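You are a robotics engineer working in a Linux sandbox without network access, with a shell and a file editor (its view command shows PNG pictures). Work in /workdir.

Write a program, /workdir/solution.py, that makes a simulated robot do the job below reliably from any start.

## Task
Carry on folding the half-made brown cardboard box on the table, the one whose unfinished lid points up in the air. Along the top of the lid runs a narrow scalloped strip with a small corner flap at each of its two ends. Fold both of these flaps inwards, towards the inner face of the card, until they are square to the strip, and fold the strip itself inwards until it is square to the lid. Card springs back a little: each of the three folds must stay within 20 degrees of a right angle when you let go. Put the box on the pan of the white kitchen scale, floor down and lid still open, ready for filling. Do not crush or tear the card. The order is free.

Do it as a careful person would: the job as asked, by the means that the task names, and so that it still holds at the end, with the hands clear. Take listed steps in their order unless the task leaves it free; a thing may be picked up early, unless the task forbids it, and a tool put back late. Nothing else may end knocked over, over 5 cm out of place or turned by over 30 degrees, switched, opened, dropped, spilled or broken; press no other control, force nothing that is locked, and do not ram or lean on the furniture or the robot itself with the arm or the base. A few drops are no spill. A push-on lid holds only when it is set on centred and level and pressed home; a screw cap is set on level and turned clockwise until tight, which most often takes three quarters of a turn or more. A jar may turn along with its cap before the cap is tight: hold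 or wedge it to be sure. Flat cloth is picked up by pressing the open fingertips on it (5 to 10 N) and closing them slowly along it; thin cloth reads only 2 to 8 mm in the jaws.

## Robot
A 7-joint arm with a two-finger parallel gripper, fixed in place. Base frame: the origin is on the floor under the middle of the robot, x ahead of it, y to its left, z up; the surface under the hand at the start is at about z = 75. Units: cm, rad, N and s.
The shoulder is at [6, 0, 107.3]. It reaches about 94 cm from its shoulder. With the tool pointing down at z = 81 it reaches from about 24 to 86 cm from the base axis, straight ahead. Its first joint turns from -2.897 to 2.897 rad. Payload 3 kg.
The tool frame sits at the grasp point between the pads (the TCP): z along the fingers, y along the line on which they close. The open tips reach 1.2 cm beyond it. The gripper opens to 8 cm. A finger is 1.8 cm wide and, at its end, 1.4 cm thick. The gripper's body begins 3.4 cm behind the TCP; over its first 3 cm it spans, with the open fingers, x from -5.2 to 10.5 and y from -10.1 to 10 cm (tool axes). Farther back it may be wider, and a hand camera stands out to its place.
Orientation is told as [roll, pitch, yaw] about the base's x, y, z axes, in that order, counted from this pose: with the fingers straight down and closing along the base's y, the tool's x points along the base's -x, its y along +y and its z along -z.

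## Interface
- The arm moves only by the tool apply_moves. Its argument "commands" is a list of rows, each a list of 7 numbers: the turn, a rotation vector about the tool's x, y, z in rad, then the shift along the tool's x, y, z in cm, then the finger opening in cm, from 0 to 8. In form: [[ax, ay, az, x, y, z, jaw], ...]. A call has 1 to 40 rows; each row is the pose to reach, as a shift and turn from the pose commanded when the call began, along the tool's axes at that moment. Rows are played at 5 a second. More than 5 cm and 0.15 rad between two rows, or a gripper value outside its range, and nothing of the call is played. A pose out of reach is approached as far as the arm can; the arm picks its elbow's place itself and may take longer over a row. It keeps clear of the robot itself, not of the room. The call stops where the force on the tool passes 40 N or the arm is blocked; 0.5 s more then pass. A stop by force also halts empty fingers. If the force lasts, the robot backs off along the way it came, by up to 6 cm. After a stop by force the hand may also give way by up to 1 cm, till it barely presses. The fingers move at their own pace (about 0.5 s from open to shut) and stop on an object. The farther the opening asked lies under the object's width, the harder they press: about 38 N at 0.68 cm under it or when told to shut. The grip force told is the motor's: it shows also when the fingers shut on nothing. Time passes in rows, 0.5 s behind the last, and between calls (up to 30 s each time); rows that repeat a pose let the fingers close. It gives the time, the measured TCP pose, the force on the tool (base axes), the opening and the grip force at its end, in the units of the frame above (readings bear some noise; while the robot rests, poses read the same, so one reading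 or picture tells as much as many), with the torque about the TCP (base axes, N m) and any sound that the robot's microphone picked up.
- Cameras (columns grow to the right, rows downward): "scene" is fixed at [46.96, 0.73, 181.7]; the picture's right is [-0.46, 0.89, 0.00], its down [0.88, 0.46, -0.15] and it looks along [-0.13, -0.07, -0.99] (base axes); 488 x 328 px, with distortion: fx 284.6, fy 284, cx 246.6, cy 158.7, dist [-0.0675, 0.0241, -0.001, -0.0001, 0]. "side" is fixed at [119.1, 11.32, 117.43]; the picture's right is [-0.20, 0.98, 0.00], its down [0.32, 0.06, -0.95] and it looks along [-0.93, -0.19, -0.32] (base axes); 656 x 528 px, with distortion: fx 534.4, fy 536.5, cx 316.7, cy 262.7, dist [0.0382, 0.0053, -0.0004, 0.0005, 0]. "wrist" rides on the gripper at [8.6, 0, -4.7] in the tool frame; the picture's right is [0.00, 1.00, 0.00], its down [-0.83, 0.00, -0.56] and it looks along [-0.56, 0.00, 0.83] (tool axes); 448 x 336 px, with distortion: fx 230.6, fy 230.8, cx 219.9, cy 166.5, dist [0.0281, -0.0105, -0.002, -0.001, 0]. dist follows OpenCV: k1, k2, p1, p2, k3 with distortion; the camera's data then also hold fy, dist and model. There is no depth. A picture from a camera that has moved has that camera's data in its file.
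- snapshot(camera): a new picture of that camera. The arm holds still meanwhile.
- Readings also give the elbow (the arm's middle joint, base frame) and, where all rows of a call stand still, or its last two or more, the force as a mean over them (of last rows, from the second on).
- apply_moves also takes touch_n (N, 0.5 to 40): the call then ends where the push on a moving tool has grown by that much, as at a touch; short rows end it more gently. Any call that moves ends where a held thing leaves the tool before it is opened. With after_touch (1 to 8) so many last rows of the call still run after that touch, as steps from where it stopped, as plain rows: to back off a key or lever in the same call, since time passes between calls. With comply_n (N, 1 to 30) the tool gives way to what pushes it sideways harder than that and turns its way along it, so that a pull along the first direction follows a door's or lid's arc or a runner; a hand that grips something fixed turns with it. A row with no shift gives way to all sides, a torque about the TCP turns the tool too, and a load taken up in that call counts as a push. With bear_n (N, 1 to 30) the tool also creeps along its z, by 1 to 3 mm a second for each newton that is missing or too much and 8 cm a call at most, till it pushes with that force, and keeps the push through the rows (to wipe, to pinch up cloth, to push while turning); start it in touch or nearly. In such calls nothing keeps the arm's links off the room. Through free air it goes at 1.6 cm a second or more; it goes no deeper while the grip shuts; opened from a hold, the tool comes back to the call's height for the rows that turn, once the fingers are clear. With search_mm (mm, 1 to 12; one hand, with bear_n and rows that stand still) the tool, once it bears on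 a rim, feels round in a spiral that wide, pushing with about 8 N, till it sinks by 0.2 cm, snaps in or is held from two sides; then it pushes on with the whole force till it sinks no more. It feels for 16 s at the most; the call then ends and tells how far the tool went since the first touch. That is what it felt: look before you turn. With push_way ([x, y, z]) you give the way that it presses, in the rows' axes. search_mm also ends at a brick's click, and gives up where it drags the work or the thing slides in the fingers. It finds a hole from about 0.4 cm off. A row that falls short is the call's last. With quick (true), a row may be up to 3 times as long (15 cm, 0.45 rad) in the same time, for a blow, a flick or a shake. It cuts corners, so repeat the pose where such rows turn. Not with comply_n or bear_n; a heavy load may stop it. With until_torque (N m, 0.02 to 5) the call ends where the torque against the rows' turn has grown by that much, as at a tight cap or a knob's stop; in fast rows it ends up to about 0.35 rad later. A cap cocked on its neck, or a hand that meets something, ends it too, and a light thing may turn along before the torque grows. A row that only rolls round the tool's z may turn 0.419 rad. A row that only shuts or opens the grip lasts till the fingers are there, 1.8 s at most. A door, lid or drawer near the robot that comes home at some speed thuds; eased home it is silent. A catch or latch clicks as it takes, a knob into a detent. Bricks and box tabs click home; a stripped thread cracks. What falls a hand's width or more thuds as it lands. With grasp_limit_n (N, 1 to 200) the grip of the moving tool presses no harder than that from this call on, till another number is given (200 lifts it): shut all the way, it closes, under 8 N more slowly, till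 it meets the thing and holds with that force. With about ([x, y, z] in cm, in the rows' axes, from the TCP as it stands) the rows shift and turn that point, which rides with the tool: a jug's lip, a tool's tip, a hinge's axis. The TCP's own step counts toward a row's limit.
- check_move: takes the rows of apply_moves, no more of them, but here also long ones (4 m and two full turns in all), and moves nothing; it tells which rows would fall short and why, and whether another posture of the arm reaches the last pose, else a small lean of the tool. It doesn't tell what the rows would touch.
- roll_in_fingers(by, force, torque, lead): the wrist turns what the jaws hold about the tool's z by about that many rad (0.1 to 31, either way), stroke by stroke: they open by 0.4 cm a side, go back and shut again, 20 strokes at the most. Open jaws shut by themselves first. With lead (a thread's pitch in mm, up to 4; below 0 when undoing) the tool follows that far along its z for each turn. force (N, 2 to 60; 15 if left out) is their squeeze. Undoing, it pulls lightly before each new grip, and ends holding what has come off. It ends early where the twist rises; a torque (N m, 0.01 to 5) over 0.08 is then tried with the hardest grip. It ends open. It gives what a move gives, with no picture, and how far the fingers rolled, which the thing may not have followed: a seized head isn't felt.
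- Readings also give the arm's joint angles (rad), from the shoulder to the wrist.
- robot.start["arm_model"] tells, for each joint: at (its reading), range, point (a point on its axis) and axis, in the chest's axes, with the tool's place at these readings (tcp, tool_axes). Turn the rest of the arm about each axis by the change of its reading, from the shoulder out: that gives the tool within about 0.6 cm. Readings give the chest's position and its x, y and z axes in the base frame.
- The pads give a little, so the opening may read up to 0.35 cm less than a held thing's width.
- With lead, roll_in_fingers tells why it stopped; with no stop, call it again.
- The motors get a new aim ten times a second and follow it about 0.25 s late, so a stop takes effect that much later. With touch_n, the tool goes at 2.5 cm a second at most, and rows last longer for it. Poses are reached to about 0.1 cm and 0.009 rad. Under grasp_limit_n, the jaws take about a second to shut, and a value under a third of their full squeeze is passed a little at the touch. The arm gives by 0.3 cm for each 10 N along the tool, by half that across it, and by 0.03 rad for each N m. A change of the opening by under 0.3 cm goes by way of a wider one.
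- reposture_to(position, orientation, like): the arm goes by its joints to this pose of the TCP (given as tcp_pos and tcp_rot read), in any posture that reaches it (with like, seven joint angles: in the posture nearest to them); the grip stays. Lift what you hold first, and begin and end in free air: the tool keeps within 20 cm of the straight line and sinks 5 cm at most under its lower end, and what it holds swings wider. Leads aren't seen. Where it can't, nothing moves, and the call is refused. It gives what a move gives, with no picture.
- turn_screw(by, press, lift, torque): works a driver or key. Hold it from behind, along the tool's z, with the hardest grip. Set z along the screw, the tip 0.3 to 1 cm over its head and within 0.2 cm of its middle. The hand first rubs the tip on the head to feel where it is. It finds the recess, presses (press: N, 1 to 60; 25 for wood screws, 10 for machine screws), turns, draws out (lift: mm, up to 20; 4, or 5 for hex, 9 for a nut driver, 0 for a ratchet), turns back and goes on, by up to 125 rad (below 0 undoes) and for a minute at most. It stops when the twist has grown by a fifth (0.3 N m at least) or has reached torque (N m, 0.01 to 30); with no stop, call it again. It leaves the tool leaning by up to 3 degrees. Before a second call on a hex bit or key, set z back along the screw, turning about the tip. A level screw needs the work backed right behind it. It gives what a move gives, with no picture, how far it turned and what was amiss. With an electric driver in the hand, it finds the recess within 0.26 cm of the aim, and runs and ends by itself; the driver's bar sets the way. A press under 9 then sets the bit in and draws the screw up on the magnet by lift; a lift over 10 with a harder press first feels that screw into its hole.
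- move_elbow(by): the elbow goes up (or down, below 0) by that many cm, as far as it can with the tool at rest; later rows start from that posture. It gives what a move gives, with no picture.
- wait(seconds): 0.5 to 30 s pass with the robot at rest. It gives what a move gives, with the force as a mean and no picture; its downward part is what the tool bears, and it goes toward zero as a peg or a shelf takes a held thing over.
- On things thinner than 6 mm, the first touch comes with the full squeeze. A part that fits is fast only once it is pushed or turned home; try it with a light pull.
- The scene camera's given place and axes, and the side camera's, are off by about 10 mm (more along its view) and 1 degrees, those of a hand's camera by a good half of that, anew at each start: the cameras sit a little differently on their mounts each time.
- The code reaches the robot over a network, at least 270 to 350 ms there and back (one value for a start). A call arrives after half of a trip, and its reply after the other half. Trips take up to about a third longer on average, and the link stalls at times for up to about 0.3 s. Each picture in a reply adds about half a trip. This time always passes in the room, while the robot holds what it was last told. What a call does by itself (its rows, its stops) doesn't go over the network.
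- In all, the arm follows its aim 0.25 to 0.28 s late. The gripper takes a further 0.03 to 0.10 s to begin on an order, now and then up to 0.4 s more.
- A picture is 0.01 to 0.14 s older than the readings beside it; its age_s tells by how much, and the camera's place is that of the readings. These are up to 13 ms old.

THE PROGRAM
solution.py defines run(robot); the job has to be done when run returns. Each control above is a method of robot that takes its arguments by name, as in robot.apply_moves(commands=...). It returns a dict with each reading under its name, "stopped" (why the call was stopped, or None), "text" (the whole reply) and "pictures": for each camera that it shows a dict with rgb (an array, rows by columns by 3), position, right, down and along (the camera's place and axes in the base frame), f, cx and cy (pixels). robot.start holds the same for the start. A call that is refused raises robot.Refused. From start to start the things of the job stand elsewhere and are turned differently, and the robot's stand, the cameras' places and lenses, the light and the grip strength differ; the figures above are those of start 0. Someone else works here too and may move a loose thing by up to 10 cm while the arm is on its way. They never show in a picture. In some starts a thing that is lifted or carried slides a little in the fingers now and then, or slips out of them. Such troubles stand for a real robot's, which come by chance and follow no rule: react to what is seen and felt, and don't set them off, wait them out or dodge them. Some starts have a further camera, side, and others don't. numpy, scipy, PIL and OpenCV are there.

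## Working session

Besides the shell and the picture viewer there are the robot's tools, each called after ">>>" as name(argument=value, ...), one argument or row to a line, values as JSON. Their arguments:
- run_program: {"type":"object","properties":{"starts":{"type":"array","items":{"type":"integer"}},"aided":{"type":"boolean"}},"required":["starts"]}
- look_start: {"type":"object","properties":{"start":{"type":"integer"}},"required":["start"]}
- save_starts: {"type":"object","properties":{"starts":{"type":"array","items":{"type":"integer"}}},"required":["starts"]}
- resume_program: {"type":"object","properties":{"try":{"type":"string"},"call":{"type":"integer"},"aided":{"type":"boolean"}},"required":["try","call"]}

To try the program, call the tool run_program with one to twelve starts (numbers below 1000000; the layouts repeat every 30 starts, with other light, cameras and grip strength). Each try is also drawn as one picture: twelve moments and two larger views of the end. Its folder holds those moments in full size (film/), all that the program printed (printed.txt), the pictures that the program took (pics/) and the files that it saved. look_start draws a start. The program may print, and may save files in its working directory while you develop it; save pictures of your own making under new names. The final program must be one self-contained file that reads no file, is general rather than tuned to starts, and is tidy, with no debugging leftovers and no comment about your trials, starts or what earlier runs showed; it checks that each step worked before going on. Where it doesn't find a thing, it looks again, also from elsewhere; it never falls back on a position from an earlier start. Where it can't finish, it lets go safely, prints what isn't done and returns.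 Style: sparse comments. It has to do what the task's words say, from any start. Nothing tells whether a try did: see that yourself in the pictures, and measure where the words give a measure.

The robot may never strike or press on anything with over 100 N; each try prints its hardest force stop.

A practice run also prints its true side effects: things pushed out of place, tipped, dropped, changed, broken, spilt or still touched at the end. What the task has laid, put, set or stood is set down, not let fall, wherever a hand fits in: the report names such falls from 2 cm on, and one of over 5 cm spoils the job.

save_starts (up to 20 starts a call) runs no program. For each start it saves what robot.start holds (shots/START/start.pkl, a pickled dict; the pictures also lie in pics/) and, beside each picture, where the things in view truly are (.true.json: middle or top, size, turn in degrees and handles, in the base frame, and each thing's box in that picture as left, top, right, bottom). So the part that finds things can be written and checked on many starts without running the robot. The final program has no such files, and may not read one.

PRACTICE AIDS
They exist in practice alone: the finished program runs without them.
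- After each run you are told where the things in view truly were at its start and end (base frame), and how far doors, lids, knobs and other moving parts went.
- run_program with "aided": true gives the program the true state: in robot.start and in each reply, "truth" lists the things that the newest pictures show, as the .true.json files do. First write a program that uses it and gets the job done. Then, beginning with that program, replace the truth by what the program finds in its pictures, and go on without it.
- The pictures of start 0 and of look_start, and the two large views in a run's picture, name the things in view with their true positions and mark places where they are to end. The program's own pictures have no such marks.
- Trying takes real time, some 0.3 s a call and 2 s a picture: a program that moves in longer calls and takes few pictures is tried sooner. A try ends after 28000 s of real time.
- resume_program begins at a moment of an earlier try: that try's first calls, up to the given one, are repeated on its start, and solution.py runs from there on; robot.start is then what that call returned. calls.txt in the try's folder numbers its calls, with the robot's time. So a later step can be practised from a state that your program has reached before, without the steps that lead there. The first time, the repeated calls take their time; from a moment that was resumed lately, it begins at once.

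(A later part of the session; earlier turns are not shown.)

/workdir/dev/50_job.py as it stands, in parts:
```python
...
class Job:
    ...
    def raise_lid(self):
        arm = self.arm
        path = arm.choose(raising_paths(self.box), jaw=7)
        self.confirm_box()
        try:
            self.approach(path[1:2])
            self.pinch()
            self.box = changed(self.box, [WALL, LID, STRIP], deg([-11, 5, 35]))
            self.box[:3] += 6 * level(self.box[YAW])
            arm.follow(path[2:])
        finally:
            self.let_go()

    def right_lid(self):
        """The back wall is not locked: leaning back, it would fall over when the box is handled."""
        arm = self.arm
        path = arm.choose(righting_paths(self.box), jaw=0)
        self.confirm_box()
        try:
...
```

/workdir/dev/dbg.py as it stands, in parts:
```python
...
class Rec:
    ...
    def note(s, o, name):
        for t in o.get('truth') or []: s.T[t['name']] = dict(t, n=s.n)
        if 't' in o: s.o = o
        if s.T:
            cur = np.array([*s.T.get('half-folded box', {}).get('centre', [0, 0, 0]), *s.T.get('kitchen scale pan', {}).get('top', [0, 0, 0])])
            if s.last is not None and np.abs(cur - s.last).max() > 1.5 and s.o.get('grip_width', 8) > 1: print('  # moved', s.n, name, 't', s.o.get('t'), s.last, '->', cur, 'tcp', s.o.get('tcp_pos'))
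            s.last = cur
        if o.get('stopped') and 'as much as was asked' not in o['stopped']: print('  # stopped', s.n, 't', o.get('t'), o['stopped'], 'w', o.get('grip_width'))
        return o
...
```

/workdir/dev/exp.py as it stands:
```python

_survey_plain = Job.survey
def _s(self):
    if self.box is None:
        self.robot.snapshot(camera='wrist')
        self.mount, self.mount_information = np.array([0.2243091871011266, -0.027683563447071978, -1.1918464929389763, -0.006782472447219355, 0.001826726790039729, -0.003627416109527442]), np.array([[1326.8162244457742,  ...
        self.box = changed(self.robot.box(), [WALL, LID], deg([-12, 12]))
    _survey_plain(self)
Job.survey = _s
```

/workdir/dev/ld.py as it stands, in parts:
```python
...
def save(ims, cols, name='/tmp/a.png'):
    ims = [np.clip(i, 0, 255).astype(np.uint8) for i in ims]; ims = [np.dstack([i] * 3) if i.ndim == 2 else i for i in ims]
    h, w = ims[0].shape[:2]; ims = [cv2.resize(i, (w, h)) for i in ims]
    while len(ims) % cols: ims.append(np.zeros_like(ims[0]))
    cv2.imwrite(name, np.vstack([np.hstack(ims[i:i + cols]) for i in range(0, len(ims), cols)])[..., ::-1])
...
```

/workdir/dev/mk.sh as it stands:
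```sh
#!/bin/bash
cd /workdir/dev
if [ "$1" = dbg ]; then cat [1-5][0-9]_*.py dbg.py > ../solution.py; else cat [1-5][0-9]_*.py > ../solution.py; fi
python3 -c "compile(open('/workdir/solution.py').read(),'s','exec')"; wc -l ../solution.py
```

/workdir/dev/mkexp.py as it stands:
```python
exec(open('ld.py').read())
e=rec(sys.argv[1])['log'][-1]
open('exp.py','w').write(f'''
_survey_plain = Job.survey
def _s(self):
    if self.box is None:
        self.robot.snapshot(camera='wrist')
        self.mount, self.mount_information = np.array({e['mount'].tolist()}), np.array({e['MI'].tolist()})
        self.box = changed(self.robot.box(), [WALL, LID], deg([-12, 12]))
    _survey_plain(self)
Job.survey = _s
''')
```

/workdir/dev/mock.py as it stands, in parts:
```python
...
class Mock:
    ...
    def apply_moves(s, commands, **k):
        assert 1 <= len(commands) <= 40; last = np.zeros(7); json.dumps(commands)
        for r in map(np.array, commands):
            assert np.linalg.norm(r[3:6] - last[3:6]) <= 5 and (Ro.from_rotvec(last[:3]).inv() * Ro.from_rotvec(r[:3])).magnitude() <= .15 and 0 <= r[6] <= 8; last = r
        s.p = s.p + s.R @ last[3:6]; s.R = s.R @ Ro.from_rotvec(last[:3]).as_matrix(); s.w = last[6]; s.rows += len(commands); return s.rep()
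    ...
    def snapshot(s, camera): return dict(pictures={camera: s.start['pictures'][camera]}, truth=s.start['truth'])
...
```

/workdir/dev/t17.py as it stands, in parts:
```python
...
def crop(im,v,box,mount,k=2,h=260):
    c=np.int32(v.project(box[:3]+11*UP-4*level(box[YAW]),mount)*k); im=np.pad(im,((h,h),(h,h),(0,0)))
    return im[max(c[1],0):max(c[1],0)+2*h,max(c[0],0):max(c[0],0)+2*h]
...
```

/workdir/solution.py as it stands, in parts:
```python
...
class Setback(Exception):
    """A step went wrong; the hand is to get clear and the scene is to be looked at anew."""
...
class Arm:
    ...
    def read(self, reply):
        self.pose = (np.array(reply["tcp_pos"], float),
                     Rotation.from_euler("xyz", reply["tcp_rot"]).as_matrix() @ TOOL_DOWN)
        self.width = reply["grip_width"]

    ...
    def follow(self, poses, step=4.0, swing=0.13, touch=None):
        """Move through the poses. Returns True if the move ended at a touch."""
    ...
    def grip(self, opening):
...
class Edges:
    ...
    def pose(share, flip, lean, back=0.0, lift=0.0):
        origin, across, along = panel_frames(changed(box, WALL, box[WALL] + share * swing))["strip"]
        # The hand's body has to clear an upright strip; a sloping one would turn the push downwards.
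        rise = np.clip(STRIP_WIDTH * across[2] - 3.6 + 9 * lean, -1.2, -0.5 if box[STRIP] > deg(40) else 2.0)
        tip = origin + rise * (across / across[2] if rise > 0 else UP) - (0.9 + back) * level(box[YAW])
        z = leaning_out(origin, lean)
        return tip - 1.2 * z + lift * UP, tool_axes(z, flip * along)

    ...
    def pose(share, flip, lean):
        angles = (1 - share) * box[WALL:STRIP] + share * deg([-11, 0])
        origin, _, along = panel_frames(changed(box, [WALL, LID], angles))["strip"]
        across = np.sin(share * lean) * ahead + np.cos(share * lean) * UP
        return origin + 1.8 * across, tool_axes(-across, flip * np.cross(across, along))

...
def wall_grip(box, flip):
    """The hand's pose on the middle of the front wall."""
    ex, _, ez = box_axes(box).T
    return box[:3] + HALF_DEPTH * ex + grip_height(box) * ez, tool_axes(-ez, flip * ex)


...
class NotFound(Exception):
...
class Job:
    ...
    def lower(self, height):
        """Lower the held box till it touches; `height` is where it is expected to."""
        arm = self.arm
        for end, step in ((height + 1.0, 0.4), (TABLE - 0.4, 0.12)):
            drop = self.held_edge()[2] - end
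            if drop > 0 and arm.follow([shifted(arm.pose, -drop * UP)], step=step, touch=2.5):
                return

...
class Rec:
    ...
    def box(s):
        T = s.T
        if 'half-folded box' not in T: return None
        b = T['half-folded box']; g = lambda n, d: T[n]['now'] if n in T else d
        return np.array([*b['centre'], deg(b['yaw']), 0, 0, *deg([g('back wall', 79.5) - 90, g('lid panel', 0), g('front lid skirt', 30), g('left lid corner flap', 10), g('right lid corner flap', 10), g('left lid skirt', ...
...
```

>>> resume_program(
  try="077_start66",
  call=68,
  aided=true,
)

```text
start 66: the program ran to its end; ended at 375 s after 86 calls; force stops 0; side effects: none; picture: runs/078_start66/film.png
truly, at the start (base frame, cm): right lid corner flap middle [42.5, 60.6, 95.9], turned to 10.0 degrees (shut 90.0, open 0.0); left lid corner flap middle [49.1, 41.0, 95.9], turned to 10.0 degrees (shut 90.0, open 0.0); front lid skirt middle [45.5, 50.7, 96.0], turned to 30.0 degrees (shut 90.0, open 0.0); half-folded box middle [53.8, 53.5, 75.0], turned 19.0 degrees; kitchen scale pan top [25.0, 74.7, 76.8], turned 0.0 degrees; lid left locking tongue middle [48.5, 40.5, 92.2], turned to -0.0 degrees (shut 11.0, open 0.0); left lid skirt middle [49.3, 40.9, 87.5], turned to -0.0 degrees (shut 90.0, open 0.0); lid panel middle [45.8, 50.8, 88.0], turned to -0.0 degrees (shut 90.0, open 0.0); lid right locking tongue middle [41.7, 60.6, 92.2], turned to -0.0 degrees (shut 11.0, open 0.0); right lid skirt middle [42.6, 60.8, 87.5], turned to -0.0 degrees (shut 90.0, open 0.0); back left corner flap middle [52.5, 44.9, 78.8], turned to 93.0 degrees (shut 90.0, open 0.0); back wall middle [47.5, 51.4, 78.5], turned to 79.5 degrees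 (shut 90.0, open 0.0); left wall middle [56.4, 45.9, 78.3], turned to 90.0 degrees (shut 90.0, open 0.0); front left locking tongue middle [59.5, 47.6, 79.6], turned to 25.0 degrees (shut 25.0, open 0.0); front left corner flap middle [59.2, 47.1, 78.5], turned to 90.0 degrees (shut 90.0, open 0.0); back right locking tongue middle [47.9, 60.0, 79.4], turned to -0.0 degrees (shut 25.0, open 0.0)
truly, at the end (base frame, cm): right lid corner flap middle [27.0, 66.1, 93.7], turned to 90.4 degrees (shut 90.0, open 0.0); left lid corner flap middle [26.7, 82.5, 93.7], turned to 89.2 degrees (shut 90.0, open 0.0); front lid skirt middle [26.9, 74.3, 95.9], turned to 82.0 degrees (shut 90.0, open 0.0); half-folded box middle [24.6, 74.3, 76.8], turned -179.0 degrees; kitchen scale pan top [25.0, 74.7, 76.8], turned 0.0 degrees; lid right locking tongue middle [29.5, 63.7, 94.1], turned to 0.0 degrees (shut 11.0, open 0.0); right lid skirt middle [30.3, 63.8, 89.4], turned to 0.1 degrees (shut 90.0, open 0.0); lid panel middle [30.0, 74.4, 89.9], turned to 12.6 degrees (shut 90.0, open 0.0); lid left locking tongue middle [29.1, 85.0, 94.1], turned to 0.0 degrees (shut 11.0, open 0.0); front right locking tongue middle [21.2, 66.7, 81.4], turned to 25.0 degrees (shut 25.0, open 0.0); left lid skirt middle [29.9, 84.9, 89.4], turned to 0.1 degrees (shut 90.0, open 0.0); front right corner flap middle [21.6, 66.4, 80.3], turned to 89.9 degrees (shut 90.0, open 0.0); back right locking tongue middle [28.2, 66.3, 81.2], turned to 0.0 degrees (shut 25.0, open 0.0); right wall middle [24.7, 66.3, 80.1], turned to 90.0 degrees (shut 90.0, open 0.0); back right corner flap middle [28.3, 66.6, 80.3], turned to 93.0 degrees (shut 90.0, open 0.0); front wall middle [18.6, 74.1, 80.3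], turned to 90.0 degrees (shut 90.0, open 0.0)
truly, parts that move: right lid corner flap turns from 90 (shut) to 0 (open) degrees: 10 at the start, 9.7 to 90.4 on the way, 90.4 at the end; left lid corner flap turns from 90 (shut) to 0 (open) degrees: 10 at the start, 10 to 90.1 on the way, 89.2 at the end; front lid skirt turns from 90 (shut) to 0 (open) degrees: 30 at the start, 28.5 to 91.3 on the way, 82 at the end; lid left locking tongue turns from 11 (shut) to 0 (open) degrees: -0 at the start, -0 to -0 on the way, 0 at the end; left lid skirt turns from 90 (shut) to 0 (open) degrees: -0 at the start, -0 to 0.1 on the way, 0.1 at the end; lid panel turns from 90 (shut) to 0 (open) degrees: -0 at the start, -0 to 21.2 on the way, 12.6 at the end; lid right locking tongue turns from 11 (shut) to 0 (open) degrees: -0 at the start, -0 to -0 on the way, 0 at the end; right lid skirt turns from 90 (shut) to 0 (open) degrees: -0 at the start, -0 to 0.1 on the way, 0.1 at the end
S 7 -12 2 47 89 11 err 0.1 1  m 0.80
S 22 -4 3 48 90 10 err 0.1 0  m 0.84
S 40 -5 3 49 90 89 err 0.1 2  m 0.83
S 54 -11 13 83 90 90 err 0.1 1  m 0.81
  scale 61 0.6
  hover 72 True (13, [78.0, 80.8]) 0.08 41.8
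  down 76 81.48 flip -1 None
S 84 -4 12 82 90 89 err 0.2 1  m 0.85
Done: the three folds are square and the box stands on the scale.
```

```bash
cd /workdir/dev && cat > expS.py <<'E'

_follow = Arm.follow
def _f(arm, poses, step=4.0, swing=0.13, touch=None):
    if touch == 2.0 and SLIPS:
        left, opening = SLIPS.pop(0); r = arm.robot
        k = int(np.argmin([abs(np.linalg.norm(p[0] - poses[-1][0]) - left) for p in poses])) + 1
        if _follow(arm, poses[:k], step, swing, touch): return True
        w = arm.width
        r.apply_moves(commands=[[0,0,0,0,0,0,opening]])
        arm.read(r.apply_moves(commands=[[0,0,0,0,0,0,0]])); r.snapshot(camera='scene'); b = r.T['half-folded box']
        print('  slipped', r.n, w, arm.width, b['tilt'], b['foot_top_z'])
        if opening > 1: arm.holding = False; raise Setback('emulated loss')
        poses = poses[k:]
    return _follow(arm, poses, step, swing, touch)
Arm.follow = _f
E
python3 mkexp.py 077_start54 && ./mk.sh dbg && cat exp.py expS.py >> ../solution.py && echo "SLIPS=[(25,.47),(11,.47),(11,1.5)]" >> ../solution.py; sed -n 64,74p ../runs/077_start54/calls.txt
```

```text
1248 ../solution.py
64 147.5 s apply_moves
65 148.8 s apply_moves
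66 150.7 s reposture_to
67 151.8 s apply_moves
68 152.2 s snapshot
69 155.9 s reposture_to
70 156.2 s snapshot
71 160.3 s reposture_to
72 160.7 s snapshot
73 170.8 s reposture_to
74 171.2 s snapshot
```

>>> resume_program(
  try="077_start54",
  call=72,
  aided=true,
)

```text
start 54: the program ran to its end; ended at 343 s after 60 calls; force stops 0; side effects: half box on the floor; half box was dropped, not set down; half-folded box was let fall 93 cm into its place; picture: runs/079_start54/film.png
truly, at the start (base frame, cm): right lid corner flap middle [43.8, 24.3, 95.9], turned to 10.0 degrees (shut 90.0, open 0.0); left lid corner flap middle [35.4, 5.3, 95.9], turned to 10.0 degrees (shut 90.0, open 0.0); front lid skirt middle [39.3, 14.9, 96.0], turned to 30.0 degrees (shut 90.0, open 0.0); half-folded box middle [47.3, 11.4, 75.0], turned -24.0 degrees; kitchen scale pan top [37.7, 62.4, 76.8], turned -45.0 degrees; lid left locking tongue middle [34.6, 5.4, 92.2], turned to -0.0 degrees (shut 11.0, open 0.0); left lid skirt middle [35.4, 5.1, 87.5], turned to -0.0 degrees (shut 90.0, open 0.0)
truly, at the end (base frame, cm): right lid corner flap middle [32.6, -44.3, 17.3], turned to 87.6 degrees (shut 90.0, open 0.0); left lid corner flap middle [44.9, -55.2, 17.3], turned to 90.7 degrees (shut 90.0, open 0.0); front lid skirt middle [38.5, -50.2, 19.4], turned to 75.2 degrees (shut 90.0, open 0.0); half-folded box middle [42.5, -45.6, 0.0], turned 48.0 degrees; kitchen scale pan top [37.7, 62.4, 76.8], turned -45.0 degrees; doughnut middle [51.2, 80.9, 77.0]; doughnut middle [60.4, 70.9, 76.9]; kitchen scale middle [36.4, 61.2, 75.9], turned -45.0 degrees; muffin middle [59.3, 89.8, 79.1]; muffin middle [68.9, 79.5, 79.1]; pastry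 tray middle [65.4, 84.5, 76.1], turned 45.0 degrees; kitchen scale tare button middle [34.2, 51.2, 76.9], slid to -0.0 (shut 0.0, open 0.2)
truly, parts that move: right lid corner flap turns from 90 (shut) to 0 (open) degrees: 10 at the start, 10 to 90.6 on the way, 87.6 at the end; left lid corner flap turns from 90 (shut) to 0 (open) degrees: 10 at the start, 10 to 90.7 on the way, 90.7 at the end; front lid skirt turns from 90 (shut) to 0 (open) degrees: 30 at the start, 27 to 91.2 on the way, 75.2 at the end; lid left locking tongue turns from 11 (shut) to 0 (open) degrees: -0 at the start, -0 to -0 on the way, -0 at the end; left lid skirt turns from 90 (shut) to 0 (open) degrees: -0 at the start, -0 to 0.1 on the way, 0.1 at the end; lid panel turns from 90 (shut) to 0 (open) degrees: -0 at the start, -4.8 to 21 on the way, -2.8 at the end; lid right locking tongue turns from 11 (shut) to 0 (open) degrees: -0 at the start, -0 to -0 on the way, 0 at the end; front left locking tongue turns from 25 (shut) to 0 (open) degrees: 25 at the start, 25 to 25 on the way, 25 at the end
S 7 -10 11 83 90 89 err 0.1 1  m 0.82
  scale 13 0.1
  slipped 27 0.07 0.0 13 [75.0, 77.9]
  down 32 82.44 flip -1 None
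  # moved 33 apply_moves t 264.5 [47.3 11.6 75.2 37.7 62.4 76.8] -> [49.  11.5 86.7 37.7 62.4 76.8] tcp [58.35, 6.81, 99.95]
Looking again, as the box met something on its way.
  # moved 34 apply_moves t 265.8 [49.  11.5 86.7 37.7 62.4 76.8] -> [50.3 10.6 93.3 37.7 62.4 76.8] tcp [58.31, 6.65, 106.83]
  # moved 35 reposture_to t 269.3 [50.3 10.6 93.3 37.7 62.4 76.8] -> [48.6  3.5 96.3 37.7 62.4 76.8] tcp [49.58, 13.17, 110.19]
  # moved 37 reposture_to t 273.8 [48.8  3.9 96.3 37.7 62.4 76.8] -> [ 42.5 -45.6   0.   37.7  62.4  76.8] tcp [41.91, 8.38, 110.29]
Stopping, as the box can't be made out.
Not done: putting the box on the scale's pan.
```

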